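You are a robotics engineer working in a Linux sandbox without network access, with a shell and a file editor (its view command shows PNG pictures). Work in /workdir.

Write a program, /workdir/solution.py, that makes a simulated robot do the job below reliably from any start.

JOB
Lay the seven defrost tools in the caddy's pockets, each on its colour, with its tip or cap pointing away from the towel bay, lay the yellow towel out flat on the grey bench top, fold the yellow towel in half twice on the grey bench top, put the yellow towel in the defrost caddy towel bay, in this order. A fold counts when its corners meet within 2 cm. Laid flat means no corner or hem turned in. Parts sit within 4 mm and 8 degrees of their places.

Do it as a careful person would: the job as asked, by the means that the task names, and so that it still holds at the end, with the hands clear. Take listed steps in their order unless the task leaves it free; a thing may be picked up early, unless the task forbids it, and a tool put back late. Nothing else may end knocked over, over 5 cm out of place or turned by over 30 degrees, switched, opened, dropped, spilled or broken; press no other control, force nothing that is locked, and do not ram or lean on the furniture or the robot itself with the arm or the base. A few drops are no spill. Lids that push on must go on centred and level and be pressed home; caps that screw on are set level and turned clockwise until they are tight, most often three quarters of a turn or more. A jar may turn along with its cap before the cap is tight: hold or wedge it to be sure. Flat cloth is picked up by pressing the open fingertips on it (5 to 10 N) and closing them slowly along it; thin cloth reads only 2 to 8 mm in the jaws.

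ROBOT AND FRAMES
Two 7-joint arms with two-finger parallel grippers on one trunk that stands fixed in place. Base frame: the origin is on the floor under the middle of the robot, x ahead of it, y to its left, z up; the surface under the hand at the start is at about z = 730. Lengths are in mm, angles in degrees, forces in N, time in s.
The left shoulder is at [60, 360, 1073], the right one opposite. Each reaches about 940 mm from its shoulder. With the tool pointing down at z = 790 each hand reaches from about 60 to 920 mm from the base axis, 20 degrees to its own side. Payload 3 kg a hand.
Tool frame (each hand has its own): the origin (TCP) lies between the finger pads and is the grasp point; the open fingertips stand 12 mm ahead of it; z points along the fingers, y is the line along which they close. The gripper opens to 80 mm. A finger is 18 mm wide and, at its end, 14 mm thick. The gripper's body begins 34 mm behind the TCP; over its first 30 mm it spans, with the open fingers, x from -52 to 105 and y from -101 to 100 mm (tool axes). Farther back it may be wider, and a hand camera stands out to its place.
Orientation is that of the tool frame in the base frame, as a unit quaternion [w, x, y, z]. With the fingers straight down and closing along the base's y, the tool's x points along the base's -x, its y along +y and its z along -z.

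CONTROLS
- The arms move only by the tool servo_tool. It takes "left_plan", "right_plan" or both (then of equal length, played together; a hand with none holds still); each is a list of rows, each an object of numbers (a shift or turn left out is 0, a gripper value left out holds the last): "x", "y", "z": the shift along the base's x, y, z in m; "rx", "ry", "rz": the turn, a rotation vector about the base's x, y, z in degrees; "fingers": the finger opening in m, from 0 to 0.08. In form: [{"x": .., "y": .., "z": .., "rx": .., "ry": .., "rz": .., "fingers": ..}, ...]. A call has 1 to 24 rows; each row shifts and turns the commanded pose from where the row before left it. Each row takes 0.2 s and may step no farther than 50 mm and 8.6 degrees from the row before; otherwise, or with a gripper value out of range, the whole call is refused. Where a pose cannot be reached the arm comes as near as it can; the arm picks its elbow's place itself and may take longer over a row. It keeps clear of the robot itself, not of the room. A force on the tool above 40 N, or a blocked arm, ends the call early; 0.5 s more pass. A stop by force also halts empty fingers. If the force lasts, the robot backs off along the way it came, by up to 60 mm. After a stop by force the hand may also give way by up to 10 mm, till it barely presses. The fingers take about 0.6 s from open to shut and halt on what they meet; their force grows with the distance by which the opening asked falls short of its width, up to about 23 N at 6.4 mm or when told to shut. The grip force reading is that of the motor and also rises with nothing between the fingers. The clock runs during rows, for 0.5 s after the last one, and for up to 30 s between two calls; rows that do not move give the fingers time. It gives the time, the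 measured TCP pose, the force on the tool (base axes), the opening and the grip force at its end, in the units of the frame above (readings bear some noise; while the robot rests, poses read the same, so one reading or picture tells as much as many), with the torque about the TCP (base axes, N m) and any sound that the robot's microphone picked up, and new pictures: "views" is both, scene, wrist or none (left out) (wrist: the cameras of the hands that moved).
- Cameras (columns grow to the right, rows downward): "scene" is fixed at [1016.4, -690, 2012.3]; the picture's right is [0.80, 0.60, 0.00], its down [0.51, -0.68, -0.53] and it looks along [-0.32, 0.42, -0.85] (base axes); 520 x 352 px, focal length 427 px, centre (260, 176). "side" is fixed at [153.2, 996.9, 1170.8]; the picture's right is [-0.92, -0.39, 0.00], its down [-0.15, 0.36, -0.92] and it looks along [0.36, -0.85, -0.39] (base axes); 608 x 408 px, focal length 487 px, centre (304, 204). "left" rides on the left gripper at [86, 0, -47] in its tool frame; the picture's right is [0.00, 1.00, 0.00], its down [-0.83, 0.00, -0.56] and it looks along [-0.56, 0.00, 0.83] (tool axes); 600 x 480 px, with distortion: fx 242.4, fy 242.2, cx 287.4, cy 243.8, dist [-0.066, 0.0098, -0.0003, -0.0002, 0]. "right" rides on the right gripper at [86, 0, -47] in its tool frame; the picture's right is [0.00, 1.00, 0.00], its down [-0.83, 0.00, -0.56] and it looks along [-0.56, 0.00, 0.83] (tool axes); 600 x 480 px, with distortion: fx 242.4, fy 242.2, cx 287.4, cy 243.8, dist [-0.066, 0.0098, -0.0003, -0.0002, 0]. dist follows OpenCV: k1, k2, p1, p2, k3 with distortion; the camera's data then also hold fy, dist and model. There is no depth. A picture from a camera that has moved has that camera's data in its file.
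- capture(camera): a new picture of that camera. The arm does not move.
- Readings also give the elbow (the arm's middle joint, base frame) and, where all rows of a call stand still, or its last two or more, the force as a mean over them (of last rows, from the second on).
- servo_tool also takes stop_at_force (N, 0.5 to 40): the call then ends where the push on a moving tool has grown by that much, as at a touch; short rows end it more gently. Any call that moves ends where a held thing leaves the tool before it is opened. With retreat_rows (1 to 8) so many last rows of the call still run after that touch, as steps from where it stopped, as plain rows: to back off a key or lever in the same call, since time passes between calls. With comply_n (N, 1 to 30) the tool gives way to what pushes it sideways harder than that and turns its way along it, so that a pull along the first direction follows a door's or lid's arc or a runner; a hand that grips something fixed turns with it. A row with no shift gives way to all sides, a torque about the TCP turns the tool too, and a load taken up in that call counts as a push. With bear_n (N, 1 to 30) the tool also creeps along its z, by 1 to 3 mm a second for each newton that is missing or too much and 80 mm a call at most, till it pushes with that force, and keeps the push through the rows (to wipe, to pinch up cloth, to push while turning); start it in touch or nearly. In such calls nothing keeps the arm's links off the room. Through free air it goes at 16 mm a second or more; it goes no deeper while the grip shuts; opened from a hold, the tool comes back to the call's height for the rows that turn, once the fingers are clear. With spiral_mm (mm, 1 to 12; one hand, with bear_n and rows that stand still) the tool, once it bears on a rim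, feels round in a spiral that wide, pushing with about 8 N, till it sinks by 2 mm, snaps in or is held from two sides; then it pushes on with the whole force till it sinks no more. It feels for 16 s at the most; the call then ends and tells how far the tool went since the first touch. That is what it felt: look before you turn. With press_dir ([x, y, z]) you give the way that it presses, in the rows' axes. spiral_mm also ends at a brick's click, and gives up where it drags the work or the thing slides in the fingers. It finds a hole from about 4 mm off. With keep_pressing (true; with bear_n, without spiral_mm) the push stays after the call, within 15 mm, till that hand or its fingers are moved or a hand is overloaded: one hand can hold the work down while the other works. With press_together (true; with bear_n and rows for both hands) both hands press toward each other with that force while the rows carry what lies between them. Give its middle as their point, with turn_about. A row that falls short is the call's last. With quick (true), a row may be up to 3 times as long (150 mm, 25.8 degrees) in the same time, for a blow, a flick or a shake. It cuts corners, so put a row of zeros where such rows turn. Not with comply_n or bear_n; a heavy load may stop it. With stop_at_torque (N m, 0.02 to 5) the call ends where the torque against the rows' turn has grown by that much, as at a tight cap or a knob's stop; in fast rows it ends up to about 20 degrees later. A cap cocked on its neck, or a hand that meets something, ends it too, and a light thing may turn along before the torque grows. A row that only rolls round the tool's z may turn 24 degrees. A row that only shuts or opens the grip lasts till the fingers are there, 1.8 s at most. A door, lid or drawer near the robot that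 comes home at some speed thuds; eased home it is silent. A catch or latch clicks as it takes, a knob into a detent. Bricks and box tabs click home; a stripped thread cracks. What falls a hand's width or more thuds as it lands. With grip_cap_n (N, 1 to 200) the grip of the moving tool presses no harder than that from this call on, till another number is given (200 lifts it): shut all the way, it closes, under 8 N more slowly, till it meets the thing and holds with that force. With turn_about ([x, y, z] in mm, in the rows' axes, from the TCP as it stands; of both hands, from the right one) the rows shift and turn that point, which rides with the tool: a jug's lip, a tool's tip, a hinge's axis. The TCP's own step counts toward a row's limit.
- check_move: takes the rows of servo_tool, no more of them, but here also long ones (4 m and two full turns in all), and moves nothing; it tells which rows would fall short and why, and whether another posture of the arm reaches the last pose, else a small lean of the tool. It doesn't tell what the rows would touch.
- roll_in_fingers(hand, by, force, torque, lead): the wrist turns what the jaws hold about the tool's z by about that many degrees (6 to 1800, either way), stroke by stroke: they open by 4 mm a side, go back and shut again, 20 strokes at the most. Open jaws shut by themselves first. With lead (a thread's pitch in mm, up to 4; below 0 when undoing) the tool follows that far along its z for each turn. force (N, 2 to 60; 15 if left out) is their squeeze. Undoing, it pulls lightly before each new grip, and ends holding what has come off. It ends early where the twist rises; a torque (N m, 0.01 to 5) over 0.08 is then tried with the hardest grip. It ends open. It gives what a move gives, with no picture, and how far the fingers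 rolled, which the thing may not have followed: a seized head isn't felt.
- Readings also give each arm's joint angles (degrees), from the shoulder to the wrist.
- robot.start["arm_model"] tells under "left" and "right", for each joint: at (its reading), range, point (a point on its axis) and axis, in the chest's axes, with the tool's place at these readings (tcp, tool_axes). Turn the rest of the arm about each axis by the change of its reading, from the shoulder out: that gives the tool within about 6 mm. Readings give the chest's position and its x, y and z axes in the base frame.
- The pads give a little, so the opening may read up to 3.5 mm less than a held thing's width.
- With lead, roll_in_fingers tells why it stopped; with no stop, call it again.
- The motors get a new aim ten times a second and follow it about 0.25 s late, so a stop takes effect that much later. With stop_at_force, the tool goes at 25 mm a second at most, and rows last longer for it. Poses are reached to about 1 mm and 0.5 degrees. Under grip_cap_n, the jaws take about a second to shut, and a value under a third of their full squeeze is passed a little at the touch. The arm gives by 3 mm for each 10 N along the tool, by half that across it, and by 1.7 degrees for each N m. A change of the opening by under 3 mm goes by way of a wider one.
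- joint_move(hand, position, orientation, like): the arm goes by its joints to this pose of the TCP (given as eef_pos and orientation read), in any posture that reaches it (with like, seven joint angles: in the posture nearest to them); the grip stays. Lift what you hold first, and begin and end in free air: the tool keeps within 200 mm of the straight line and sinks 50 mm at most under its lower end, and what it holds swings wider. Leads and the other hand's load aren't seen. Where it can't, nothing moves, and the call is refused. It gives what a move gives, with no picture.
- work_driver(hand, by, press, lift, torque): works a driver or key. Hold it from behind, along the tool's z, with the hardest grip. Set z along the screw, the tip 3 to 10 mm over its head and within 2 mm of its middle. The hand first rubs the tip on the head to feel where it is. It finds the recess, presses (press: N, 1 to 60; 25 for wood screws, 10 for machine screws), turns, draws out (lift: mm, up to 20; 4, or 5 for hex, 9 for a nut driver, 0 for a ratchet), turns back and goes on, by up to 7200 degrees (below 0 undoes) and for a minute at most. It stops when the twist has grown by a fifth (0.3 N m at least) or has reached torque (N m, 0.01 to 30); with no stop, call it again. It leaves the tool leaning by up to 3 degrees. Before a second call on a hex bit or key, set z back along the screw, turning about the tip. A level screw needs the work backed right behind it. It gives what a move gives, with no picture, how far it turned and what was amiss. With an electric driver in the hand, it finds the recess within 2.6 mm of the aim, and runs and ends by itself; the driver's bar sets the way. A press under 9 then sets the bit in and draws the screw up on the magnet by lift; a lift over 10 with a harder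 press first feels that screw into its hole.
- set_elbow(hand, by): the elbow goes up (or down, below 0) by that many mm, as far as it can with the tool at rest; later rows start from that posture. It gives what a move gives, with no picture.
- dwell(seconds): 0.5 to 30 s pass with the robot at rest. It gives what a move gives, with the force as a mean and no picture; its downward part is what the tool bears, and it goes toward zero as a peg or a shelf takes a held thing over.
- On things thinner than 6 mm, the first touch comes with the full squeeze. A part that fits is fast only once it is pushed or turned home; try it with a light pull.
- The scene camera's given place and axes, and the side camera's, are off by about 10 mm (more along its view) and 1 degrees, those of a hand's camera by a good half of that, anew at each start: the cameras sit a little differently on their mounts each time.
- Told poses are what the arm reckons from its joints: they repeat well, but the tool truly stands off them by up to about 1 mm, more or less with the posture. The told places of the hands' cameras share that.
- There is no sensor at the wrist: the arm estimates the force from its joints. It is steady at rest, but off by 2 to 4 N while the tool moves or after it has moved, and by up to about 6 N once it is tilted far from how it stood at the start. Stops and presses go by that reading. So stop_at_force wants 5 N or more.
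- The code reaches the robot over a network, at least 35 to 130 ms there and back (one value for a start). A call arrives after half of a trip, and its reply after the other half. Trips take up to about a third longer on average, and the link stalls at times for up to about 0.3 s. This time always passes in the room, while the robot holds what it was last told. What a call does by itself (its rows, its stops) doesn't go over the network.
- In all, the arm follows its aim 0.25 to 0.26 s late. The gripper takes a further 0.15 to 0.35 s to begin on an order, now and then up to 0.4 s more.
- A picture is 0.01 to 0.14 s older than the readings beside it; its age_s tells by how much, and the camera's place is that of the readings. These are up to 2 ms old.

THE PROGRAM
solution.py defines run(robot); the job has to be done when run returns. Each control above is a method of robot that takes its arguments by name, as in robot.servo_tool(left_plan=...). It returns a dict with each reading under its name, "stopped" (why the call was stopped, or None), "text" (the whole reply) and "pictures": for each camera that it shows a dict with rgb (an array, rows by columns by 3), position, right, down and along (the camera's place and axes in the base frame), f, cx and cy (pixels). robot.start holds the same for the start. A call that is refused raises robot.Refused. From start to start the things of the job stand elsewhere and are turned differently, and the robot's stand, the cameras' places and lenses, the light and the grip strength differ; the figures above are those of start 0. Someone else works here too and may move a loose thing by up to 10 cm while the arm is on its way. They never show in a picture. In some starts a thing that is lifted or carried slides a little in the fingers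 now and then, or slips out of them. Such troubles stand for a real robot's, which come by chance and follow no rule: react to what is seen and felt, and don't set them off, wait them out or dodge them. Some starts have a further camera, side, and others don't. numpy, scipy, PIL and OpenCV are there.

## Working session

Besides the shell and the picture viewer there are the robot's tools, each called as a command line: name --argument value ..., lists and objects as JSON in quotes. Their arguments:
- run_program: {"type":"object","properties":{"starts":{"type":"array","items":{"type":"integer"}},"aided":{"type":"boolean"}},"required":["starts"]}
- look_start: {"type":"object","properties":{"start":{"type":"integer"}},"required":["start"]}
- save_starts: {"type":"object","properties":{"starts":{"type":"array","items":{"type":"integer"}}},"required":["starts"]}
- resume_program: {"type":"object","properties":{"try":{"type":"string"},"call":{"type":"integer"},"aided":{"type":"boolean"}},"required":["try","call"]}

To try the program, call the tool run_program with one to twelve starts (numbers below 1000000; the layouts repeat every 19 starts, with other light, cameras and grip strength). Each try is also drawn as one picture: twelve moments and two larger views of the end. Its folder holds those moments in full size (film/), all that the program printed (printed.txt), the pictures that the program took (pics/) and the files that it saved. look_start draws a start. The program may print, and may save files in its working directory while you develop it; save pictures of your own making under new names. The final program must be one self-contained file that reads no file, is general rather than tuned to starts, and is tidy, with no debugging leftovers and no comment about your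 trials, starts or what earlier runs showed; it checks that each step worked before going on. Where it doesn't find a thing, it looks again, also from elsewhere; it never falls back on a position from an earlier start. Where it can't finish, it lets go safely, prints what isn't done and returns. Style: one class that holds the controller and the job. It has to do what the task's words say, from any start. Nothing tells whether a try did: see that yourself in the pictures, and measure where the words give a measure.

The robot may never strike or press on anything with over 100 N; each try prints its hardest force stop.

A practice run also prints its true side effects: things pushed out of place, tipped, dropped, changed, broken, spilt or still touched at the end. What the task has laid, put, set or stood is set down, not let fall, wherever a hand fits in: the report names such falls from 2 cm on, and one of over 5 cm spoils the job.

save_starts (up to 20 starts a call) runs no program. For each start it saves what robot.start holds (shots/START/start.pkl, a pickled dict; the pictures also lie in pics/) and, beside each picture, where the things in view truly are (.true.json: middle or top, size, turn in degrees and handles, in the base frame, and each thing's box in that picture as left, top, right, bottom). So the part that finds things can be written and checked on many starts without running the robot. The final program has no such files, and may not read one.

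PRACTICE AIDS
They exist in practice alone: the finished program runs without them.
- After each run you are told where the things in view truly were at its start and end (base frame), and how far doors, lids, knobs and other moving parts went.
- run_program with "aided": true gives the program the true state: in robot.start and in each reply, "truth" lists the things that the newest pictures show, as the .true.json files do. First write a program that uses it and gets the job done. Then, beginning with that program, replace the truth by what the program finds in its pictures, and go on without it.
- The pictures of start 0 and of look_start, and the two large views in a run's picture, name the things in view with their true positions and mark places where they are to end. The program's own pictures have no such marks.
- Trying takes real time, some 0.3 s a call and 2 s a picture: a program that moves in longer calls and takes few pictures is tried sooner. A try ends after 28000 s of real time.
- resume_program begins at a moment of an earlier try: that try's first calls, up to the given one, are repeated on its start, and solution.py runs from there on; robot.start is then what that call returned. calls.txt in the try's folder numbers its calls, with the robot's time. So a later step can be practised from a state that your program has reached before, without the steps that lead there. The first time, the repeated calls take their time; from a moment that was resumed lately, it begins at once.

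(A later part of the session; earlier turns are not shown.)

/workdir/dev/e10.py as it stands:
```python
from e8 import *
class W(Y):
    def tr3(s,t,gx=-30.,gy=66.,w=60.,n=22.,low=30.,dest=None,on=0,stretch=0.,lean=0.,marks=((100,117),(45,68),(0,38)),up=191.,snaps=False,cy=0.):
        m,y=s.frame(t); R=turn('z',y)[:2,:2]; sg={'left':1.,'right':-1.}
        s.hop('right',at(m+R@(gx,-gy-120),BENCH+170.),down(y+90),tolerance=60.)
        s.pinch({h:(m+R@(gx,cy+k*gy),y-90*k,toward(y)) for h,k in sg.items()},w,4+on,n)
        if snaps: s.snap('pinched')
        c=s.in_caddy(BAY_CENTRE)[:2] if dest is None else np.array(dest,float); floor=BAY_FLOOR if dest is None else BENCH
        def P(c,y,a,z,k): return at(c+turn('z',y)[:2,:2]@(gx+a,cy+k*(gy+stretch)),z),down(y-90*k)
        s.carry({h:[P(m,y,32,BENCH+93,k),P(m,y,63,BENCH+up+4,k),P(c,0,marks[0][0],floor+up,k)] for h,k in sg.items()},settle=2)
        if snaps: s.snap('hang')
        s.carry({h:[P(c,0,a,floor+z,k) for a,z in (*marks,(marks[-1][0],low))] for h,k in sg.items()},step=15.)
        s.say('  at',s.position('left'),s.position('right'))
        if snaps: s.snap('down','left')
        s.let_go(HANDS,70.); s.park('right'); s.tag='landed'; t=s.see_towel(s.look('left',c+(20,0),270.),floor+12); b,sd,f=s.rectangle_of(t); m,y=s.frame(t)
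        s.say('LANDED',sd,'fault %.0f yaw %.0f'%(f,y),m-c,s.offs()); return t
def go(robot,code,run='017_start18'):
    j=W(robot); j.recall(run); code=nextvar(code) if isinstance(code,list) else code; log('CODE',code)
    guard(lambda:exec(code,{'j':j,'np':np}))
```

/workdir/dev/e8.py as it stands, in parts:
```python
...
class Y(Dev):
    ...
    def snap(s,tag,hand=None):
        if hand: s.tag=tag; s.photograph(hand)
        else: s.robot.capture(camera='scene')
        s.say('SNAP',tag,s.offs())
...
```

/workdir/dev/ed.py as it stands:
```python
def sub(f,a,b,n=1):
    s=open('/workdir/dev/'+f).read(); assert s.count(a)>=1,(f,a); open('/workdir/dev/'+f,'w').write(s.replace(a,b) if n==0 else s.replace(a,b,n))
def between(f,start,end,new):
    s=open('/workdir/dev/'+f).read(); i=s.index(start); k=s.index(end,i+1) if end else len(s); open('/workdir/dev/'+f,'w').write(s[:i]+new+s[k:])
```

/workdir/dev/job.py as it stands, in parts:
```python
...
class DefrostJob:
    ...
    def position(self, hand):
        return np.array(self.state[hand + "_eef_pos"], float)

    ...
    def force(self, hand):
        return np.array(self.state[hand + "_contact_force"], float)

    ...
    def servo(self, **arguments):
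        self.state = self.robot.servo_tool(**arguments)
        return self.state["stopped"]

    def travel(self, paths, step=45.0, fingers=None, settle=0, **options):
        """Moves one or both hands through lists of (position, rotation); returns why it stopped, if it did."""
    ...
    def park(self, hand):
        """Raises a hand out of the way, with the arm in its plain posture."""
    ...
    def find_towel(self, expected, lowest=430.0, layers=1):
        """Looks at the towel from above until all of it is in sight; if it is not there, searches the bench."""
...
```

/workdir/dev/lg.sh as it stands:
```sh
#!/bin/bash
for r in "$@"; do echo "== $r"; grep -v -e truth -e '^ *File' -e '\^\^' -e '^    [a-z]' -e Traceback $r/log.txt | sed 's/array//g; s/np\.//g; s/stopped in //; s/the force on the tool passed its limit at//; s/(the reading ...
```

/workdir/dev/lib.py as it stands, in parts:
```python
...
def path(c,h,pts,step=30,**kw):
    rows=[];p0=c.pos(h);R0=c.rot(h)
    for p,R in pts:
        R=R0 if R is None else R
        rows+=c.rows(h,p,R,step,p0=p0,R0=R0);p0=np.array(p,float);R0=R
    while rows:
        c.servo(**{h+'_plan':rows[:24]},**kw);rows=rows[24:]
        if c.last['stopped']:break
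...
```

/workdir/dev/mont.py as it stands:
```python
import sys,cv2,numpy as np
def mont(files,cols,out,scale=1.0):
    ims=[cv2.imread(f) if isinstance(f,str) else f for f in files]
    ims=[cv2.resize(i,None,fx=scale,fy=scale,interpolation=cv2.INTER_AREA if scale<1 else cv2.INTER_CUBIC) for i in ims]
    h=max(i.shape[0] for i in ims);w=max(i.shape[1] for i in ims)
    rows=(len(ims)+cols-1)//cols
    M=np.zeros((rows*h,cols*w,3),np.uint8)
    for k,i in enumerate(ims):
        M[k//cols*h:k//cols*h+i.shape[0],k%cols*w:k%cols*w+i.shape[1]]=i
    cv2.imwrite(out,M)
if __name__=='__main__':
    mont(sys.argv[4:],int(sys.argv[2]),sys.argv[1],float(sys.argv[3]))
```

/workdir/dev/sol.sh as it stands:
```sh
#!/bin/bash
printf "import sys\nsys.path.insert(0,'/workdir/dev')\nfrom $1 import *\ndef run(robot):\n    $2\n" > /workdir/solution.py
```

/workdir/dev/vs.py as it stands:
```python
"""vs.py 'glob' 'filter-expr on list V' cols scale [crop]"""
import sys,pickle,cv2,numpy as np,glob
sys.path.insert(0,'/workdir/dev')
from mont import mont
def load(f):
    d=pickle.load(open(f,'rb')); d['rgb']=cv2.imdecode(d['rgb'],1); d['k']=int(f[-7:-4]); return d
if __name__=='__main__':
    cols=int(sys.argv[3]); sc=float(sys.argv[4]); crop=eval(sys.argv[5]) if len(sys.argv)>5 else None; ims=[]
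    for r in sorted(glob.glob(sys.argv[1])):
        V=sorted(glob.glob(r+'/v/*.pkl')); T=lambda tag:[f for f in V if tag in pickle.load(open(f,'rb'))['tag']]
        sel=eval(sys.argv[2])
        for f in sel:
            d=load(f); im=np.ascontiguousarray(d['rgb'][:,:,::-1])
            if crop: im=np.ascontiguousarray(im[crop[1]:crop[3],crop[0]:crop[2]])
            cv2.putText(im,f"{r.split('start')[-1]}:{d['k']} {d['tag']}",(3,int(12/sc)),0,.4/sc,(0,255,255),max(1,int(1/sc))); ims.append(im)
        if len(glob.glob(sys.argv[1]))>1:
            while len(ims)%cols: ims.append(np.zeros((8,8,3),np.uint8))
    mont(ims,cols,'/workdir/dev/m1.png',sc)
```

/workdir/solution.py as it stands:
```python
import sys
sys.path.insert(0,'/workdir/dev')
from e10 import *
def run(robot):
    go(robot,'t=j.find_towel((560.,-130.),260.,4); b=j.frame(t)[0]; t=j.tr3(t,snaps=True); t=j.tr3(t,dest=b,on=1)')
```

View /workdir/dev/m1.png

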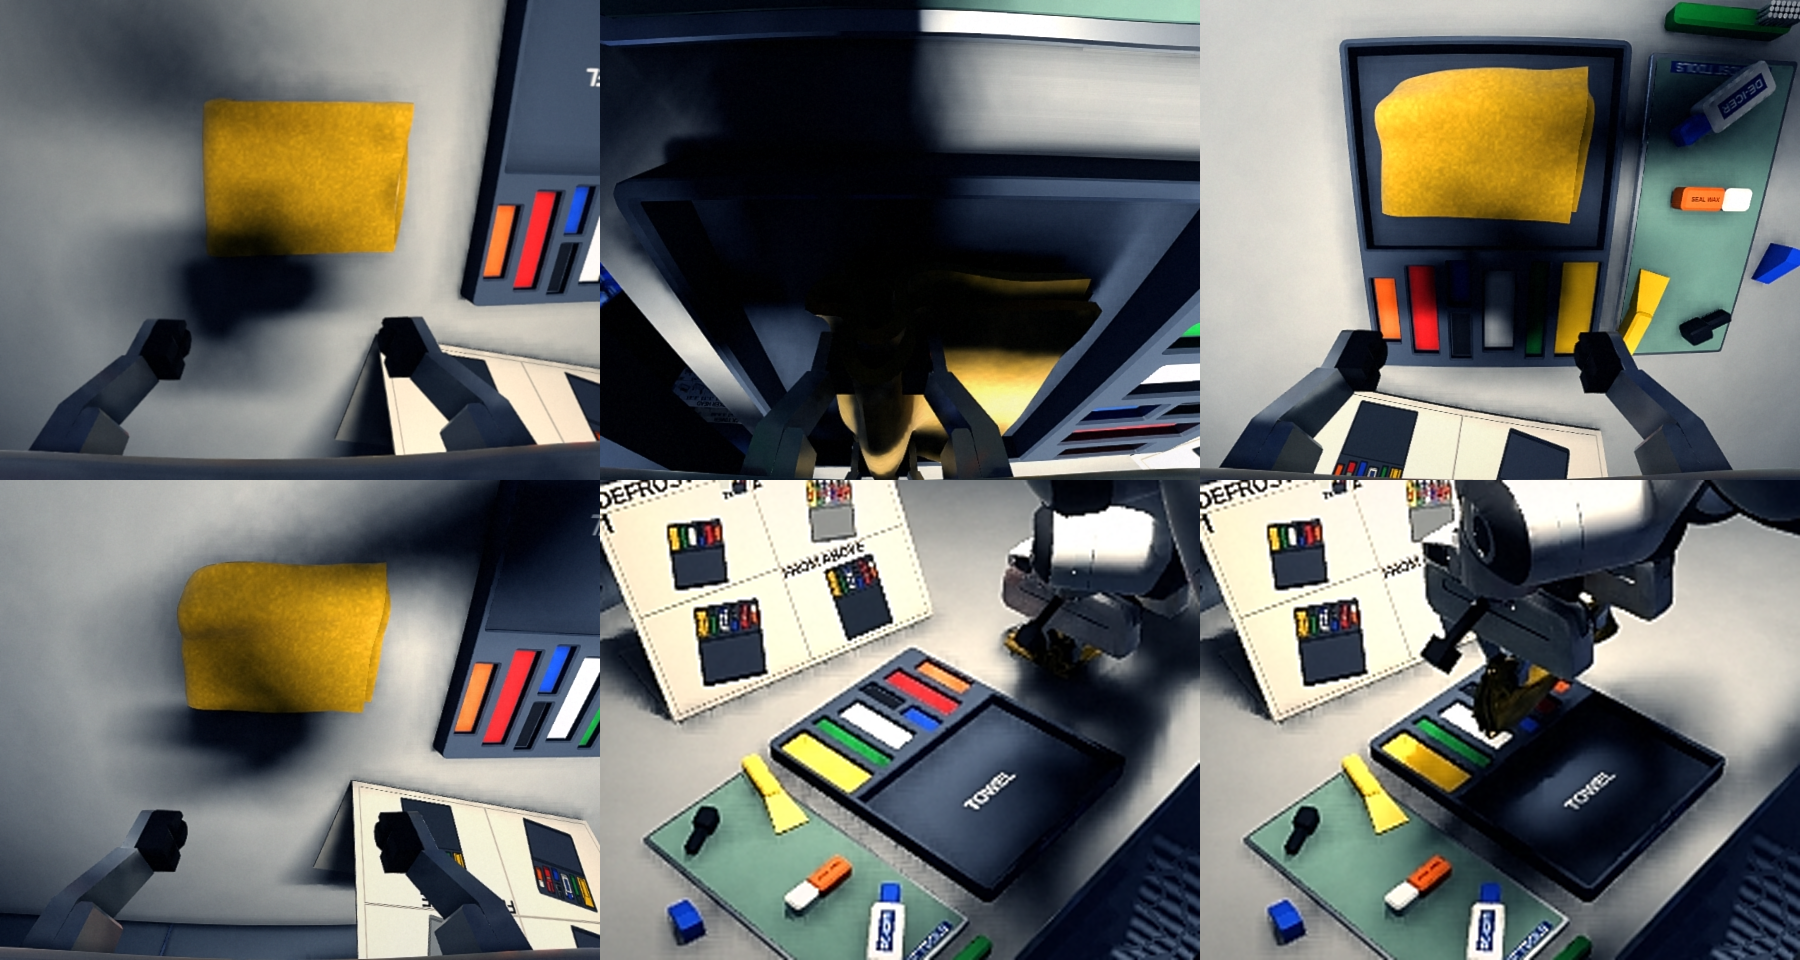

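```bash
cd /workdir; for s in 76 78 79 81 82 85; do W=200 dev/lg.sh runs/042_start$s | grep -v -e step -e 'DRAW' -e SPREAD -e TURN -e 'towel area' -e straighten| awk '/FLAT/{p=1;n=0} p{print; n++} /SEEN.*gap/{p=0} /==/{print}' ; done | cut -c1-190
```

```text
== runs/042_start76
[19 c136 t0 r1020] FLAT 11.0 4.5 (([402. , 297.4]), float64(13.056808639716397))
[19 c145 t311 r1084] pinch [] [('left', ([358.5, -86.6, 756.8]), -90, 4.6, 28.4), ('right', ([ 360.7, -424.6, 756.3]), 90, 4.2, 28.3)]
[20 c147 t0 r1102] shift left [639. -68.] [-15.4 5.5] [[621, -63, 734], [613, -460, 733], [493, -445, 828], [491, -60, 820]]
[21 c148 t0 r1106] shift right [ 624.5 -463.7] [-9.9 5.3] [[621, -63, 734], [613, -460, 733], [493, -445, 828], [491, -60, 820]]
[21 c151 t320 r1129] laid [([592.6, -77. , 875.7]), ([ 585.4, -421.1, 875.3])]
[22 c154 t0 r1139] SEEN [410.5 153.8] fault 12 [[-4, 8, 16], [-10, 7, 6]]
[22 c160 t336 r1168] pinch [] [('right', ([ 539. , -433. , 755.9]), -3, 7.3, 18.6)]
[23 c162 t0 r1187] shift right [623.9 -54. ] [ 11.1 -15.7] [[630, -84, 733], [576, -282, 845], [605, -253, 881], [626, -78, 749]]
[23 c165 t350 r1251] laid [([ 562.5, -106.3, 882.1])]
[24 c169 t0 r1271] SEEN [205.6 151.4] fault 11 ('gap 15', [631, -79, 733], [[-2, 6, 12], [-9, 12, 17], [-3, -1, 26]])
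== runs/042_start78
[17 c112 t0 r870] FLAT 11.0 7.0 (([398.8, 299.4]), float64(8.438149195941156))
[17 c121 t266 r930] pinch [] [('left', ([356.6, -84.9, 757.4]), -90, 4.1, 30.8), ('right', ([ 359.3, -419.8, 756.4]), 90, 4.3, 31.4)]
[18 c123 t0 r945] shift left [639.6 -53.5] [-8.7 -6.4] [[492, -445, 820], [499, -53, 824], [624, -59, 738], [621, -456, 733]]
[19 c124 t0 r948] shift right [ 638.3 -451.8] [-17.5 -4.5] [[492, -446, 820], [499, -53, 824], [624, -59, 738], [621, -456, 733]]
[19 c127 t275 r974] laid [([599.7, -74.9, 875.2]), ([ 590.8, -419.9, 876.3])]
[20 c130 t0 r984] SEEN [411.5 149.3] fault 9 [[-1, 3, 15], [3, 6, 7]]
[20 c136 t291 r1004] pinch [] [('right', ([ 561.2, -429. , 756.1]), 0, 8.8, 31.2)]
[21 c138 t0 r1018] shift right [627.9 -51. ] [ 9.7 -19.2] [[616, -257, 874], [626, -80, 751], [628, -81, 736], [605, -268, 863]]
[21 c141 t299 r1040] laid [([ 566.7, -109.6, 882.4])]
[22 c145 t0 r1052] SEEN [202. 149.] fault 8 ('gap 10', [628, -75, 733], [[2, 2, 10], [2, 8, 19], [0, -2, 24]])
[38 c290 t0 r2107] FLAT 8.0 4.5 (([399., 300.]), float64(10.843738998788613))
[38 c300 t647 r2151] pinch [] [('left', ([359.4, -88.9, 755. ]), -90, 4.7, 31.4), ('right', ([ 356.8, -426.2, 757.9]), 90, 5.2, 5.8)]
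[39 c302 t0 r2162] shift left [639.6 -55. ] [-16.1 -0.4] [[494, -444, 831], [493, -58, 819], [622, -57, 733], [617, -452, 733]]
[40 c303 t0 r2163] shift right [ 637.1 -451. ] [-19.4 -1.5] [[494, -444, 831], [493, -58, 819], [622, -57, 733], [617, -452, 733]]
[40 c306 t660 r2190] laid [([593.4, -73.1, 874.7]), ([ 587.8, -419. , 875. ])]
[41 c309 t0 r2198] SEEN [410.1 157.6] fault 15 [[-7, 7, 17], [21, 18, 5]]
[41 c316 t678 r2223] pinch [] [('right', ([ 585.2, -414.4, 757.7]), 4, 10.3, 28.7)]
[42 c318 t0 r2235] shift right [622.8 -44.8] [ 10.2 -12.6] [[624, -256, 863], [623, -67, 749], [630, -73, 733], [612, -242, 831]]
[42 c321 t687 r2253] laid [([ 565.5, -103.5, 882.5])]
[43 c323 t0 r2256] SEEN [209.7 153.5] fault 13 ('gap 34', [634, -95, 733], [[-2, 31, 4], [-3, 7, 6], [-19, 28, 15]])
== runs/042_start79
[24 c204 t0 r1664] FLAT 8.0 7.0 (([399., 300.]), float64(7.126538902457415))
[24 c213 t507 r1717] pinch [] [('left', ([442.4, -87.2, 756. ]), -90, 4.3, 30.3), ('right', ([ 442.4, -429.1, 756.8]), 90, 5.8, 6.4)]
[25 c215 t0 r1726] shift left [721.2 -59.4] [-9.9 -5.8] [[710, -460, 733], [703, -63, 743], [581, -60, 821], [588, -437, 845]]
[26 c216 t0 r1729] shift right [ 724.5 -456.5] [-13.4 -4.4] [[710, -460, 733], [703, -63, 743], [581, -60, 821], [588, -437, 845]]
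[26 c219 t516 r1743] laid [([681.9, -83.1, 874.4]), ([ 680.4, -427.1, 874.8])]
[27 c222 t0 r1750] SEEN [406.5 150. ] fault 7 [[3, 1, 12], [1, 8, 6]]
[27 c229 t534 r1776] pinch [] [('right', ([ 645.6, -435.3, 755.2]), 0, 8.6, 24.5)]
[28 c231 t0 r1792] shift right [709.1 -55.4] [ 10.3 -17.5] [[670, -276, 832], [709, -84, 738], [711, -84, 750], [671, -283, 859]]
[28 c234 t543 r1812] laid [([ 649. , -113.3, 882.9])]
[29 c236 t0 r1815] SEEN [207. 153.] fault 9 ('gap 29', [709, -81, 733], [[5, 1, 5], [2, 29, 10], [4, 18, 16]])
== runs/042_start81
[17 c107 t0 r798] FLAT 8.0 4.5 (([399.5, 297.6]), float64(9.927790372748168))
[17 c116 t262 r841] pinch [] [('left', ([359.8, -85.8, 755.6]), -89, 4.1, 32.8), ('right', ([ 362.8, -425.6, 756.6]), 91, 4.4, 33.4)]
[18 c118 t0 r861] shift left [638. -55.3] [-12.5 2.4] [[624, -451, 739], [624, -54, 733], [489, -55, 819], [495, -445, 818]]
[19 c119 t0 r864] shift right [ 639. -449.5] [-13.3 2.4] [[624, -451, 739], [624, -54, 733], [489, -55, 819], [496, -446, 818]]
[19 c122 t271 r892] laid [([596.2, -70.7, 875.5]), ([ 595.5, -413.1, 874.8])]
[20 c126 t0 r904] SEEN [414. 150.2] fault 11 [[-4, 10, 10], [6, 12, 11]]
[20 c132 t288 r927] pinch [] [('right', ([ 567.1, -420.2, 755.3]), 1, 7.8, 19.5)]
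[21 c134 t0 r942] shift right [624.9 -41.1] [ 7.5 -20.6] [[598, -266, 850], [633, -76, 733], [628, -66, 742], [609, -260, 861]]
[21 c137 t297 r962] laid [([ 562.4, -103. , 882.2])]
[22 c139 t0 r966] SEEN [209.3 156.2] fault 11 ('gap 30', [633, -103, 733], [[-4, 9, 5], [-10, 28, 7], [-13, 21, 14]])
[38 c289 t0 r2008] FLAT 11.0 7.0 (([399.2, 298.7]), float64(9.61446031809718))
[38 c298 t659 r2032] pinch [] [('left', ([359.4, -84. , 755.8]), -90, 4.1, 33.1), ('right', ([ 360.2, -425.8, 757. ]), 90, 5.1, 21.7)]
[39 c300 t0 r2043] shift left [640.4 -56.5] [-14.9 2.5] [[620, -454, 739], [625, -56, 733], [493, -52, 820], [498, -439, 819]]
[40 c301 t0 r2045] shift right [ 639.1 -449.3] [-13.6 0.3] [[620, -454, 739], [625, -56, 733], [493, -52, 820], [498, -439, 818]]
[40 c304 t668 r2062] laid [([595.3, -68.3, 874.9]), ([ 595.4, -412.7, 874.8])]
[41 c307 t0 r2070] SEEN [416.1 150.2] fault 12 [[-5, 13, 11], [7, 17, 13]]
[41 c313 t686 r2090] pinch [] [('right', ([ 557.9, -427. , 755.9]), 0, 6.8, 24.3)]
[42 c315 t0 r2103] shift right [624.7 -39.6] [ 7. -19.9] [[606, -262, 861], [631, -78, 733], [626, -65, 744], [623, -214, 881]]
[42 c318 t695 r2121] laid [([560.2, -99.1, 882.4])]
[43 c322 t0 r2134] SEEN [205.5 153. ] fault 10 ('gap 13', [630, -74, 733], [[-5, 12, 5], [-1, 12, 10], [-6, 11, 18]])
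== runs/042_start82
[17 c98 t0 r706] FLAT 11.0 7.0 (([398.9, 299.4]), float64(7.665489397323881))
[17 c107 t238 r760] pinch [] [('left', ([360.1, -85.6, 756.9]), -91, 4.7, 22.0), ('right', ([ 355.6, -426.7, 757. ]), 89, 4.0, 22.2)]
[18 c109 t0 r773] shift left [639.5 -61.5] [-12.5 -1.1] [[499, -449, 834], [501, -58, 820], [621, -61, 738], [622, -458, 733]]
[19 c110 t0 r775] shift right [ 634.9 -460.8] [-14.2 1.1] [[499, -449, 834], [501, -59, 820], [621, -61, 738], [622, -458, 733]]
[19 c113 t246 r793] laid [([596.4, -77. , 874.8]), ([ 590.9, -423.1, 874.9])]
[20 c116 t0 r803] SEEN [406.8 155.2] fault 13 [[1, 3, 12], [0, 0, 0]]
[20 c122 t264 r835] pinch [] [('right', ([ 577.7, -420.9, 755.2]), 2, 9.4, 18.6)]
[21 c124 t0 r852] shift right [627. -53.5] [ 7.5 -13.6] [[630, -259, 856], [626, -75, 748], [626, -78, 736], [613, -251, 832]]
[21 c127 t273 r878] laid [([ 565.9, -109.5, 883.8])]
[22 c131 t0 r894] SEEN [210.3 152.5] fault 12 ('gap 28', [628, -105, 733], [[4, 3, 8], [6, 27, 13], [-14, 21, 17]])
[39 c304 t0 r2093] FLAT 8.0 4.5 (([401.6, 298.7]), float64(7.192127662337427))
[39 c312 t689 r2133] pinch [] [('left', ([357.8, -84.1, 757.9]), -90, 4.7, 22.0), ('right', ([ 355.8, -425.1, 756.3]), 90, 4.7, 21.9)]
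[40 c314 t0 r2143] shift left [638. -60.1] [-8.7 -2.6] [[625, -457, 733], [621, -60, 741], [498, -59, 820], [488, -449, 817]]
[41 c315 t0 r2146] shift right [ 634.9 -460.6] [-11.8 1.2] [[625, -457, 733], [621, -60, 741], [497, -60, 820], [488, -449, 817]]
[41 c318 t697 r2161] laid [([598.7, -79.9, 873.7]), ([ 592.9, -425.6, 875.7])]
[42 c321 t0 r2169] SEEN [407.3 149.5] fault 7 [[1, 1, 13], [-3, 4, 13]]
[42 c327 t714 r2187] pinch [] [('right', ([ 556.2, -432.1, 755.3]), -1, 9.7, 22.3)]
[43 c329 t0 r2198] shift right [630. -53.5] [ 8.4 -21.7] [[612, -277, 855], [628, -83, 736], [628, -82, 748], [615, -269, 864]]
[43 c332 t724 r2218] laid [([ 566.7, -113.3, 882.6])]
[44 c334 t0 r2221] SEEN [208.3 154.5] fault 9 ('gap 16', [627, -73, 733], [[2, 0, 6], [6, 11, 10], [10, -5, 19]])
== runs/042_start85
[19 c135 t0 r1084] FLAT 8.0 4.5 (([399.2, 298.7]), float64(10.871044994129985))
[19 c144 t339 r1143] pinch [] [('left', ([396.7, -34.9, 756.2]), -89, 4.5, 26.9), ('right', ([ 401.7, -375.3, 757.9]), 91, 3.1, 27.5)]
[20 c146 t0 r1157] shift left [674. -1.3] [-15.7 -0.4] [[664, -398, 733], [658, -4, 733], [531, -5, 823], [542, -389, 819]]
[21 c147 t0 r1160] shift right [ 682.9 -392.9] [-14.1 -3.4] [[664, -398, 733], [658, -4, 733], [531, -5, 823], [542, -388, 819]]
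[21 c150 t348 r1183] laid [([628.1, -20.4, 874.5]), ([ 637.2, -362.8, 875.3])]
[22 c155 t0 r1201] SEEN [405.7 155. ] fault 16 [[-5, 9, 10], [-4, 12, 17]]
[22 c161 t370 r1227] pinch [] [('right', ([ 593.3, -372.7, 754.9]), 1, 12.9, 22.1)]
[23 c163 t0 r1262] shift right [653.3 9.4] [ 8.8 -16.2] [[635, -221, 860], [662, -19, 733], [656, -11, 743], [602, -144, 849]]
[23 c166 t380 r1301] laid [([591.2, -48.1, 882.4])]
[24 c168 t0 r1306] SEEN [202.9 153.2] fault 9 ('gap 40', [662, -17, 733], [[-5, 7, 9], [-40, -5, 11], [-8, -7, 46]])
[40 c325 t0 r2351] FLAT 11.0 7.0 (([399., 297.]), float64(7.159381119399377))
[40 c334 t749 r2392] pinch [] [('left', ([395.1, -33.8, 756.3]), -90, 4.5, 27.1), ('right', ([ 395.7, -376.7, 757.1]), 90, 4.5, 27.2)]
[41 c336 t0 r2402] shift left [673. -8.] [-11.5 -4.8] [[659, -407, 733], [656, -10, 739], [534, -7, 821], [527, -397, 816]]
[42 c337 t0 r2404] shift right [ 673.5 -406. ] [-13.7 -1.8] [[659, -407, 733], [656, -10, 739], [534, -7, 821], [527, -397, 816]]
[42 c340 t757 r2428] laid [([631.3, -26.5, 875.3]), ([ 628.6, -370.6, 874.7])]
[43 c343 t0 r2440] SEEN [407.1 147.7] fault 9 [[0, 5, 14], [-1, 8, 17]]
[43 c350 t776 r2475] pinch [] [('right', ([ 596.8, -380.1, 755.7]), 0, 9.2, 24.5)]
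[44 c352 t0 r2494] shift right [661.5 -1.5] [ 8.5 -17.7] [[644, -219, 849], [662, -31, 734], [662, -27, 747], [649, -212, 869]]
[44 c355 t789 r2526] laid [([599.1, -58.9, 883.3])]
[45 c357 t0 r2528] SEEN [204.3 148.7] fault 10 ('gap 15', [662, -22, 733], [[0, 4, 7], [1, 13, 12], [3, -2, 25]])
```

```bash
cd /workdir; python3 - <<'E'
import sys; sys.path.insert(0,'dev')
from ed import *
sub('e10.py',"snaps=False,cy=0.):","snaps=False,cy=0.,rel=None):")
sub('e10.py',"s.let_go(HANDS,70.); s.park('right')","s.rel=rel; s.let_go(HANDS,70.); s.rel=None; s.park('right')")
sub('e10.py',"class W(Y):\n","""class W(Y):
    rel=None; presnap=False
    def let_go(s,hands,width=50.):
        if s.presnap: s.say('  force',[s.force(h) for h in hands]); s.snap('prerelease',hands[0])
        if not s.rel: return super().let_go(hands,width)
        s.servo(**{h+'_plan':[{'fingers':r[0]/1000,'z':r[1]/1000,'y':(r[2] if len(r)>2 else 0)/1000} for r in s.rel] for h in hands})
        s.travel({h:[(s.position(h)+30*UP,None),(s.position(h)+120*UP,None)] for h in hands},step=40.)
""")
E
echo 0 > dev/counter
dev/sol.sh e10 "P='t=j.find_towel((560.,-130.),260.,4); j.presnap=True; '; go(robot,[P+'j.tr3(t,cy=16.,gy=64.,w=56.,rel=[(40,0),(40,4)])',P+'j.tr3(t,cy=16.,gy=64.,gx=-10.,marks=((85,100),(40,60),(0,38)),up=175.,low=33.)',P+'j.tr3(t,cy=10.,gy=62.,gx=-42.,w=56.,marks=((120,128),(55,72),(0,36)),up=200.,low=28.)'])"
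```

```text
(no output)
```

resume_program --try "032_start18" --call 137 --aided true

```text
start 18: the program ran to its end; ended at 351 s after 21 calls; force stops 0; side effects: none; picture: runs/044_start18/film.png
truly, at the start (base frame, mm): frost scraper middle [649.0, 404.0, 748.0], turned 73.0 degrees; seal brush middle [331.0, 458.0, 745.0], turned -2.0 degrees; de-icer spray middle [413.0, 455.0, 749.0], turned -141.0 degrees; drain bung middle [659.0, 499.0, 749.0], turned 27.0 degrees; door wedge middle [583.0, 582.0, 742.0], turned -105.0 degrees; probe thermometer middle [412.0, 618.0, 740.0], turned -76.0 degrees; seal wax stick middle [503.0, 465.0, 748.0], turned 0.0 degrees; yellow towel middle [718.0, -285.0, 758.0], its own corners [[677.0, -190.0, 736.0], [720.0, -312.0, 733.0], [732.0, -424.0, 733.0], [674.0, -233.0, 758.0]], 20% lying open; grey bench top top [725.0, -225.0, 730.0], turned -90.0 degrees; defrost caddy towel bay top [463.0, 220.0, 734.0], turned -90.0 degrees; defrost caddy middle [535.0, 220.0, 742.0], turned -90.0 degrees; tool board middle [535.0, 465.0, 734.0], turned -90.0 degrees; leaflet middle [895.0, 169.0, 863.0], turned -103.0 degrees
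truly, at the end (base frame, mm): frost scraper middle [649.0, 404.0, 748.0], turned 73.0 degrees; seal brush middle [331.0, 458.0, 745.0], turned -2.0 degrees; de-icer spray middle [413.0, 455.0, 749.0], turned -141.0 degrees; drain bung middle [659.0, 499.0, 749.0], turned 27.0 degrees; door wedge middle [583.0, 582.0, 742.0], turned -105.0 degrees; probe thermometer middle [412.0, 618.0, 740.0], turned -76.0 degrees; seal wax stick middle [503.0, 465.0, 748.0], turned 0.0 degrees; yellow towel middle [454.0, 219.0, 751.0], its own corners [[516.0, 315.0, 748.0], [523.0, 306.0, 745.0], [523.0, 303.0, 739.0], [524.0, 307.0, 757.0]], 23% lying open; grey bench top top [725.0, -225.0, 730.0], turned -90.0 degrees; defrost caddy towel bay top [463.0, 220.0, 734.0], turned -90.0 degrees; defrost caddy middle [535.0, 220.0, 742.0], turned -90.0 degrees; tool board middle [535.0, 465.0, 734.0], turned -90.0 degrees; leaflet middle [895.0, 169.0, 863.0], turned -103.0 degrees
```

resume_program --try "032_start18" --call 137 --aided true

```text
start 18: the program ran to its end; ended at 352 s after 21 calls; force stops 0; side effects: none; picture: runs/045_start18/film.png
truly, at the start (base frame, mm): frost scraper middle [649.0, 404.0, 748.0], turned 73.0 degrees; seal brush middle [331.0, 458.0, 745.0], turned -2.0 degrees; de-icer spray middle [413.0, 455.0, 749.0], turned -141.0 degrees; drain bung middle [659.0, 499.0, 749.0], turned 27.0 degrees; door wedge middle [583.0, 582.0, 742.0], turned -105.0 degrees; probe thermometer middle [412.0, 618.0, 740.0], turned -76.0 degrees; seal wax stick middle [503.0, 465.0, 748.0], turned 0.0 degrees; yellow towel middle [718.0, -285.0, 758.0], its own corners [[677.0, -190.0, 736.0], [720.0, -312.0, 733.0],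 [732.0, -424.0, 733.0], [674.0, -233.0, 758.0]], 20% lying open; grey bench top top [725.0, -225.0, 730.0], turned -90.0 degrees; defrost caddy towel bay top [463.0, 220.0, 734.0], turned -90.0 degrees; defrost caddy middle [535.0, 220.0, 742.0], turned -90.0 degrees; tool board middle [535.0, 465.0, 734.0], turned -90.0 degrees; leaflet middle [895.0, 169.0, 863.0], turned -103.0 degrees
truly, at the end (base frame, mm): frost scraper middle [649.0, 404.0, 748.0], turned 73.0 degrees; seal brush middle [331.0, 458.0, 745.0], turned -2.0 degrees; de-icer spray middle [413.0, 455.0, 749.0], turned -141.0 degrees; drain bung middle [659.0, 499.0, 749.0], turned 27.0 degrees; door wedge middle [583.0, 582.0, 742.0], turned -105.0 degrees; probe thermometer middle [412.0, 618.0, 740.0], turned -76.0 degrees; seal wax stick middle [503.0, 465.0, 748.0], turned 0.0 degrees; yellow towel middle [478.0, 220.0, 754.0], its own corners [[532.0, 316.0, 747.0], [536.0, 307.0, 743.0], [534.0, 305.0, 737.0], [536.0, 309.0, 755.0]], 20% lying open; grey bench top top [725.0, -225.0, 730.0], turned -90.0 degrees; defrost caddy towel bay top [463.0, 220.0, 734.0], turned -90.0 degrees; defrost caddy middle [535.0, 220.0, 742.0], turned -90.0 degrees; tool board middle [535.0, 465.0, 734.0], turned -90.0 degrees; leaflet middle [895.0, 169.0, 863.0], turned -103.0 degrees
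```

resume_program --try "032_start18" --call 137 --aided true

```text
start 18: the program ran to its end; ended at 350 s after 21 calls; force stops 0; side effects: none; picture: runs/046_start18/film.png
truly, at the start (base frame, mm): frost scraper middle [649.0, 404.0, 748.0], turned 73.0 degrees; seal brush middle [331.0, 458.0, 745.0], turned -2.0 degrees; de-icer spray middle [413.0, 455.0, 749.0], turned -141.0 degrees; drain bung middle [659.0, 499.0, 749.0], turned 27.0 degrees; door wedge middle [583.0, 582.0, 742.0], turned -105.0 degrees; probe thermometer middle [412.0, 618.0, 740.0], turned -76.0 degrees; seal wax stick middle [503.0, 465.0, 748.0], turned 0.0 degrees; yellow towel middle [718.0, -285.0, 758.0], its own corners [[677.0, -190.0, 736.0], [720.0, -312.0, 733.0], [732.0, -424.0, 733.0], [674.0, -233.0, 758.0]], 20% lying open; grey bench top top [725.0, -225.0, 730.0], turned -90.0 degrees; defrost caddy towel bay top [463.0, 220.0, 734.0], turned -90.0 degrees; defrost caddy middle [535.0, 220.0, 742.0], turned -90.0 degrees; tool board middle [535.0, 465.0, 734.0], turned -90.0 degrees; leaflet middle [895.0, 169.0, 863.0], turned -103.0 degrees
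truly, at the end (base frame, mm): frost scraper middle [649.0, 404.0, 748.0], turned 73.0 degrees; seal brush middle [331.0, 458.0, 745.0], turned -2.0 degrees; de-icer spray middle [413.0, 455.0, 749.0], turned -141.0 degrees; drain bung middle [659.0, 499.0, 749.0], turned 27.0 degrees; door wedge middle [583.0, 582.0, 742.0], turned -105.0 degrees; probe thermometer middle [412.0, 618.0, 740.0], turned -76.0 degrees; seal wax stick middle [503.0, 465.0, 748.0], turned 0.0 degrees; yellow towel middle [454.0, 220.0, 749.0], its own corners [[525.0, 314.0, 748.0], [519.0, 309.0, 743.0], [517.0, 306.0, 737.0], [541.0, 301.0, 755.0]], 25% lying open; grey bench top top [725.0, -225.0, 730.0], turned -90.0 degrees; defrost caddy towel bay top [463.0, 220.0, 734.0], turned -90.0 degrees; defrost caddy middle [535.0, 220.0, 742.0], turned -90.0 degrees; tool board middle [535.0, 465.0, 734.0], turned -90.0 degrees; leaflet middle [895.0, 169.0, 863.0], turned -103.0 degrees
```

```bash
cd /workdir; W=220 dev/lg.sh runs/04[456]_*; python3 dev/vs.py 'runs/04[456]_*' "V[-2:]" 2 0.8
```

```text
== runs/044_start18
CODE t=j.find_towel((560.,-130.),260.,4); j.presnap=True; j.tr3(t,cy=16.,gy=64.,w=56.,rel=[(40,0),(40,4)])
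[1 c2 t0 r3] SEEN [205.5 151.5] fault 9 ('gap 9', [641, -21, 733], [[3, 3, 6], [3, 8, 11], [2, 3, 21]])
[1 c11 t323 r93] pinch [] [('left', ([544.1, -29.8, 757.6]), -90, 15.0, 36.3), ('right', ([ 544.2, -155. , 759.5]), 90, 16.0, 35.8)]
[1 c13 t332 r154] at [435.7 300.2 766. ] [434.8 172.7 767.3]
[1 c13 t332 r154] force [([ 2.1, -5.6, 4.9]), ([0.1, 3.3, 5.1])]
[2 c14 t0 r156] SNAP prerelease ('gap 17', [523, 303, 740], [[-3, 5, 5], [-10, 14, 8], [-7, 8, 18]])
 straighten left [-104.2, 20.5, 106.2, 157.7, -37.0, 33.8, -54.9] [-38.0, -32.5, 24.8, 152.5, 15.1, 58.5, -24.9]
[3 c21 t0 r212] LANDED [219. 138.] fault 22 yaw 0 [-6.9 2.1] ('gap 14', [523, 303, 739], [[0, 3, 6], [-7, 12, 9], [1, 4, 18]])
== runs/045_start18
CODE t=j.find_towel((560.,-130.),260.,4); j.presnap=True; j.tr3(t,cy=16.,gy=64.,gx=-10.,marks=((85,100),(40,60),(0,38)),up=175.,low=33.)
[1 c2 t0 r4] SEEN [205.5 151.5] fault 9 ('gap 9', [641, -21, 733], [[3, 3, 6], [3, 8, 11], [2, 3, 21]])
[1 c11 t324 r87] pinch [] [('left', ([564.1, -30.4, 757.6]), -90, 15.0, 34.0), ('right', ([ 564.8, -155.3, 758.4]), 90, 16.0, 33.1)]
[1 c13 t333 r150] at [455.4 300.8 768.5] [455.9 173.5 771.9]
[1 c13 t333 r150] force [([ 2.4, -5.1, 2.7]), ([1.4, 4.8, 5.8])]
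[2 c14 t0 r152] SNAP prerelease ('gap 16', [530, 305, 739], [[-6, 1, 5], [-13, 10, 8], [-13, 3, 16]])
 straighten left [-101.7, 13.2, 105.5, 155.4, -26.1, 30.7, -63.1] [-54.8, -38.4, 40.1, 151.5, 26.8, 62.7, -34.5]
[3 c21 t0 r199] LANDED [220.8 123.8] fault 18 yaw 3 [17.2 0.8] ('gap 11', [534, 305, 737], [[2, 2, 6], [-2, 11, 10], [2, 4, 18]])
== runs/046_start18
CODE t=j.find_towel((560.,-130.),260.,4); j.presnap=True; j.tr3(t,cy=10.,gy=62.,gx=-42.,w=56.,marks=((120,128),(55,72),(0,36)),up=200.,low=28.)
[1 c2 t0 r3] SEEN [205.5 151.5] fault 8 ('gap 9', [641, -21, 733], [[3, 3, 6], [3, 8, 11], [2, 3, 21]])
[1 c11 t323 r81] pinch [] [('left', ([532.5, -36.9, 756.6]), -90, 16.5, 37.8), ('right', ([ 532.4, -159.1, 757.6]), 90, 15.5, 32.8)]
[1 c13 t332 r154] at [422.7 292.8 763.3] [423.3 169. 764.4]
[1 c13 t332 r154] force [([ 0.7, -4.6, 1.4]), ([1.3, 5.4, 2.8])]
[2 c14 t0 r157] SNAP prerelease ('gap 12', [517, 306, 738], [[-3, 4, 6], [-5, 11, 11], [-1, 3, 20]])
 straighten left [-102.6, 22.7, 104.8, 159.2, -41.8, 34.1, -49.7] [-37.8, -32.6, 24.7, 152.6, 15.3, 58.4, -24.9]
[3 c21 t0 r208] LANDED [208.9 161.9] fault 27 yaw -6 [-9.9 -0.1] ('gap 25', [517, 306, 737], [[2, 3, 6], [8, 8, 11], [24, -5, 18]])
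```

View /workdir/dev/m1.png

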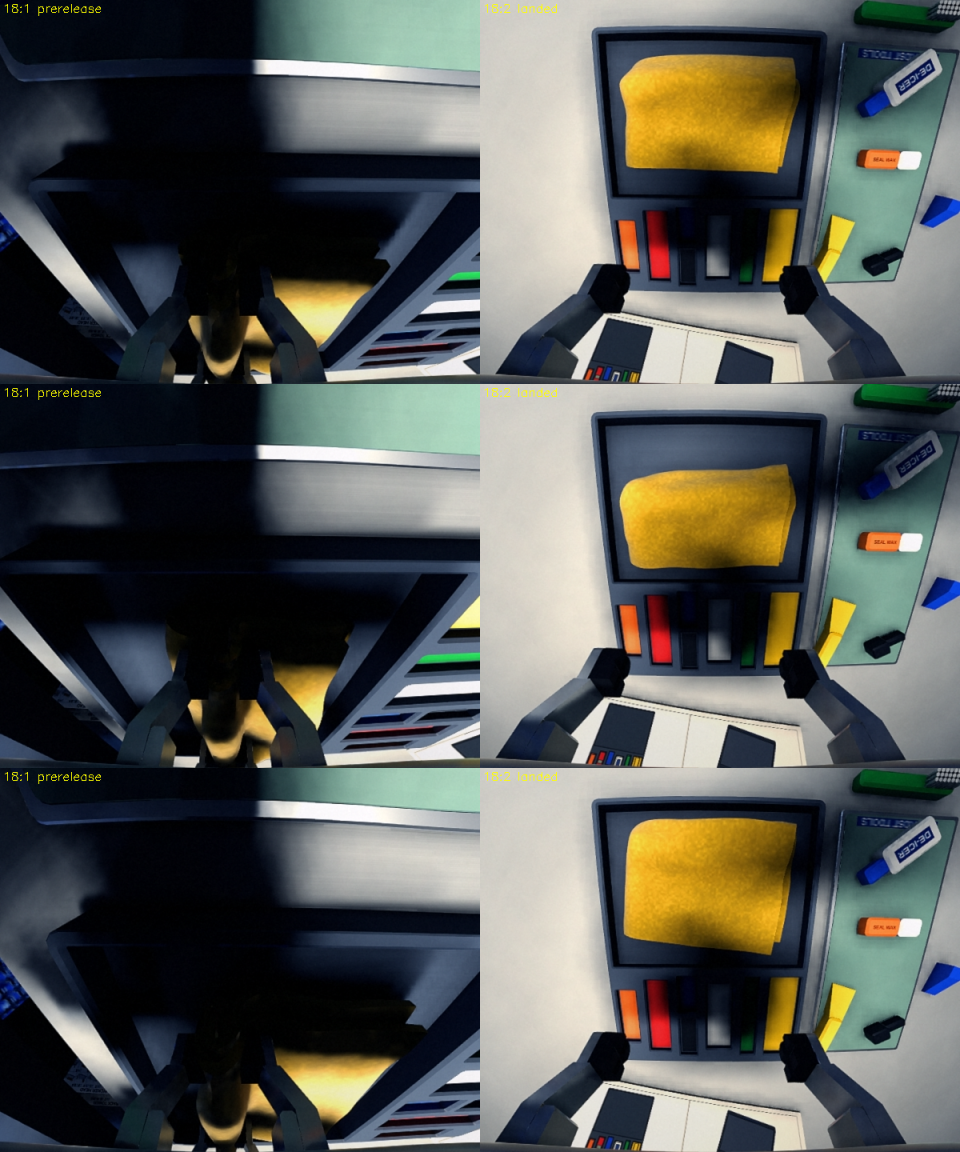

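```bash
cd /workdir; cat dev/counter; cat solution.py
```

```text
3import sys
sys.path.insert(0,'/workdir/dev')
from e10 import *
def run(robot):
    P='t=j.find_towel((560.,-130.),260.,4); j.presnap=True; '; go(robot,[P+'j.tr3(t,cy=16.,gy=64.,w=56.,rel=[(40,0),(40,4)])',P+'j.tr3(t,cy=16.,gy=64.,gx=-10.,marks=((85,100),(40,60),(0,38)),up=175.,low=33.)',P+'j.tr3(t,cy=10.,gy=62.,gx=-42.,w=56.,marks=((120,128),(55,72),(0,36)),up=200.,low=28.)'])
```

```bash
cd /workdir; sed -n 131,140p runs/042_start81/calls.txt; echo 0 > dev/counter
dev/sol.sh e10 "P='t=j.find_towel((560.,-130.),260.,4); j.presnap=True; '; go(robot,[P+'j.tr3(t,cy=12.,gy=63.,gx=-42.,w=56.,marks=((120,128),(55,72),(0,36)),up=200.,low=28.,rel=[(40,0),(40,4)])',P+'j.tr3(t,cy=12.,gy=63.,gx=-39.,w=56.,marks=((117,126),(55,72),(0,37)),up=200.,low=34.)'])"
```

```text
131 286.8 s servo_tool
132 288.0 s servo_tool
133 291.2 s servo_tool
134 291.2 s capture
135 294.2 s servo_tool
136 295.8 s servo_tool
137 297.2 s servo_tool
138 298.7 s servo_tool
139 298.8 s capture
140 300.4 s servo_tool
```

resume_program --try "032_start18" --call 137 --aided true

```text
start 18: the program ran to its end; ended at 350 s after 21 calls; force stops 0; side effects: none; picture: runs/047_start18/film.png
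truly, at the start (base frame, mm): frost scraper middle [649.0, 404.0, 748.0], turned 73.0 degrees; seal brush middle [331.0, 458.0, 745.0], turned -2.0 degrees; de-icer spray middle [413.0, 455.0, 749.0], turned -141.0 degrees; drain bung middle [659.0, 499.0, 749.0], turned 27.0 degrees; door wedge middle [583.0, 582.0, 742.0], turned -105.0 degrees; probe thermometer middle [412.0, 618.0, 740.0], turned -76.0 degrees; seal wax stick middle [503.0, 465.0, 748.0], turned 0.0 degrees; yellow towel middle [718.0, -285.0, 758.0], its own corners [[677.0, -190.0, 736.0], [720.0, -312.0, 733.0], [732.0, -424.0, 733.0], [674.0, -233.0, 758.0]], 20% lying open; grey bench top top [725.0, -225.0, 730.0], turned -90.0 degrees; defrost caddy towel bay top [463.0, 220.0, 734.0], turned -90.0 degrees; defrost caddy middle [535.0, 220.0, 742.0], turned -90.0 degrees; tool board middle [535.0, 465.0, 734.0], turned -90.0 degrees; leaflet middle [895.0, 169.0, 863.0], turned -103.0 degrees
truly, at the end (base frame, mm): frost scraper middle [649.0, 404.0, 748.0], turned 73.0 degrees; seal brush middle [331.0, 458.0, 745.0], turned -2.0 degrees; de-icer spray middle [413.0, 455.0, 749.0], turned -141.0 degrees; drain bung middle [659.0, 499.0, 749.0], turned 27.0 degrees; door wedge middle [583.0, 582.0, 742.0], turned -105.0 degrees; probe thermometer middle [412.0, 618.0, 740.0], turned -76.0 degrees; seal wax stick middle [503.0, 465.0, 748.0], turned 0.0 degrees; yellow towel middle [451.0, 221.0, 749.0], its own corners [[522.0, 315.0, 748.0], [516.0, 311.0, 743.0], [514.0, 308.0, 737.0], [527.0, 306.0, 757.0]], 25% lying open; grey bench top top [725.0, -225.0, 730.0], turned -90.0 degrees; defrost caddy towel bay top [463.0, 220.0, 734.0], turned -90.0 degrees; defrost caddy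 middle [535.0, 220.0, 742.0], turned -90.0 degrees; tool board middle [535.0, 465.0, 734.0], turned -90.0 degrees; leaflet middle [895.0, 169.0, 863.0], turned -103.0 degrees
```

resume_program --try "032_start18" --call 137 --aided true

```text
start 18: the program ran to its end; ended at 350 s after 21 calls; force stops 0; side effects: none; picture: runs/048_start18/film.png
truly, at the start (base frame, mm): frost scraper middle [649.0, 404.0, 748.0], turned 73.0 degrees; seal brush middle [331.0, 458.0, 745.0], turned -2.0 degrees; de-icer spray middle [413.0, 455.0, 749.0], turned -141.0 degrees; drain bung middle [659.0, 499.0, 749.0], turned 27.0 degrees; door wedge middle [583.0, 582.0, 742.0], turned -105.0 degrees; probe thermometer middle [412.0, 618.0, 740.0], turned -76.0 degrees; seal wax stick middle [503.0, 465.0, 748.0], turned 0.0 degrees; yellow towel middle [718.0, -285.0, 758.0], its own corners [[677.0, -190.0, 736.0], [720.0, -312.0, 733.0], [732.0, -424.0, 733.0], [674.0, -233.0, 758.0]], 20% lying open; grey bench top top [725.0, -225.0, 730.0], turned -90.0 degrees; defrost caddy towel bay top [463.0, 220.0, 734.0], turned -90.0 degrees; defrost caddy middle [535.0, 220.0, 742.0], turned -90.0 degrees; tool board middle [535.0, 465.0, 734.0], turned -90.0 degrees; leaflet middle [895.0, 169.0, 863.0], turned -103.0 degrees
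truly, at the end (base frame, mm): frost scraper middle [649.0, 404.0, 748.0], turned 73.0 degrees; seal brush middle [331.0, 458.0, 745.0], turned -2.0 degrees; de-icer spray middle [413.0, 455.0, 749.0], turned -141.0 degrees; drain bung middle [659.0, 499.0, 749.0], turned 27.0 degrees; door wedge middle [583.0, 582.0, 742.0], turned -105.0 degrees; probe thermometer middle [412.0, 618.0, 740.0], turned -76.0 degrees; seal wax stick middle [503.0, 465.0, 748.0], turned 0.0 degrees; yellow towel middle [467.0, 209.0, 752.0], its own corners [[524.0, 309.0, 738.0], [530.0, 291.0, 738.0], [558.0, 233.0, 754.0], [528.0, 304.0, 753.0]], 25% lying open; grey bench top top [725.0, -225.0, 730.0], turned -90.0 degrees; defrost caddy towel bay top [463.0, 220.0, 734.0], turned -90.0 degrees; defrost caddy middle [535.0, 220.0, 742.0], turned -90.0 degrees; tool board middle [535.0, 465.0, 734.0], turned -90.0 degrees; leaflet middle [895.0, 169.0, 863.0], turned -103.0 degrees
```

```bash
cd /workdir; W=220 dev/lg.sh runs/04[78]_* | grep -v -e straighten -e SEEN; python3 dev/vs.py 'runs/04[78]_*' "V[-1:]" 1 0.6
```

```text
== runs/047_start18
CODE t=j.find_towel((560.,-130.),260.,4); j.presnap=True; j.tr3(t,cy=12.,gy=63.,gx=-42.,w=56.,marks=((120,128),(55,72),(0,36)),up=200.,low=28.,rel=[(40,0),(40,4)])
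[1 c11 t322 r51] pinch [] [('left', ([532.4, -34.8, 756. ]), -90, 16.2, 35.0), ('right', ([ 531.8, -158.4, 757.4]), 90, 15.5, 31.9)]
[1 c13 t331 r96] at [423.4 295.6 763.5] [423.9 170. 764.8]
[1 c13 t331 r96] force [([ 1.3, -4.8, 1.4]), ([2. , 2.8, 3.6])]
[2 c14 t0 r98] SNAP prerelease ('gap 8', [514, 308, 737], [[-3, 4, 6], [2, 8, 12], [3, 1, 20]])
[3 c21 t0 r135] LANDED [213.1 158.2] fault 29 yaw -2 [-16.3 0.7] ('gap 13', [514, 308, 737], [[2, 3, 6], [8, 7, 11], [13, -2, 20]])
== runs/048_start18
CODE t=j.find_towel((560.,-130.),260.,4); j.presnap=True; j.tr3(t,cy=12.,gy=63.,gx=-39.,w=56.,marks=((117,126),(55,72),(0,37)),up=200.,low=34.)
[1 c11 t324 r66] pinch [] [('left', ([536.7, -34.2, 758.5]), -90, 10.8, 33.2), ('right', ([ 535.8, -158.7, 758.2]), 90, 13.5, 28.7)]
[1 c13 t333 r122] at [425.8 295.3 768.2] [425.9 169.3 769.4]
[1 c13 t333 r122] force [([ 2. , -1.5, -0.7]), ([0.7, 1.9, 2.6])]
[2 c14 t0 r124] SNAP prerelease ('gap 95', [557, 233, 751], [[-28, 58, -9], [-52, 80, -13], [-51, 74, 1]])
[3 c21 t0 r158] LANDED [230.3 164. ] fault 36 yaw -3 [ 13.3 -13.3] ('gap 83', [558, 233, 754], [[-28, 58, -16], [-34, 76, -16], [-30, 71, -1]])
```

```bash
cd /workdir; echo 0 > dev/counter
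cat > solution.py <<'E'
import sys
sys.path.insert(0,'/workdir/dev')
from e10 import *
def run(robot):
    P='j.presnap=True; j.rel=%s; j.let_go(["right"],70.); j.rel=None; t=j.find_towel((560.,-170.),260.,4); '
    T='j.tr3(t,cy=12.,gy=63.,gx=-36.,w=60.,n=23.,marks=((112,123),(52,70),(0,37)),up=197.,low=29.,rel=[(48,0),(48,4)])'
    go(robot,[P%'None',P%'[(26,0),(26,3),(46,5),(70,6),(70,0)]'+T,P%'[(8,7),(8,0),(70,0)]'],'042_start81')
E
```

```text
(no output)
```

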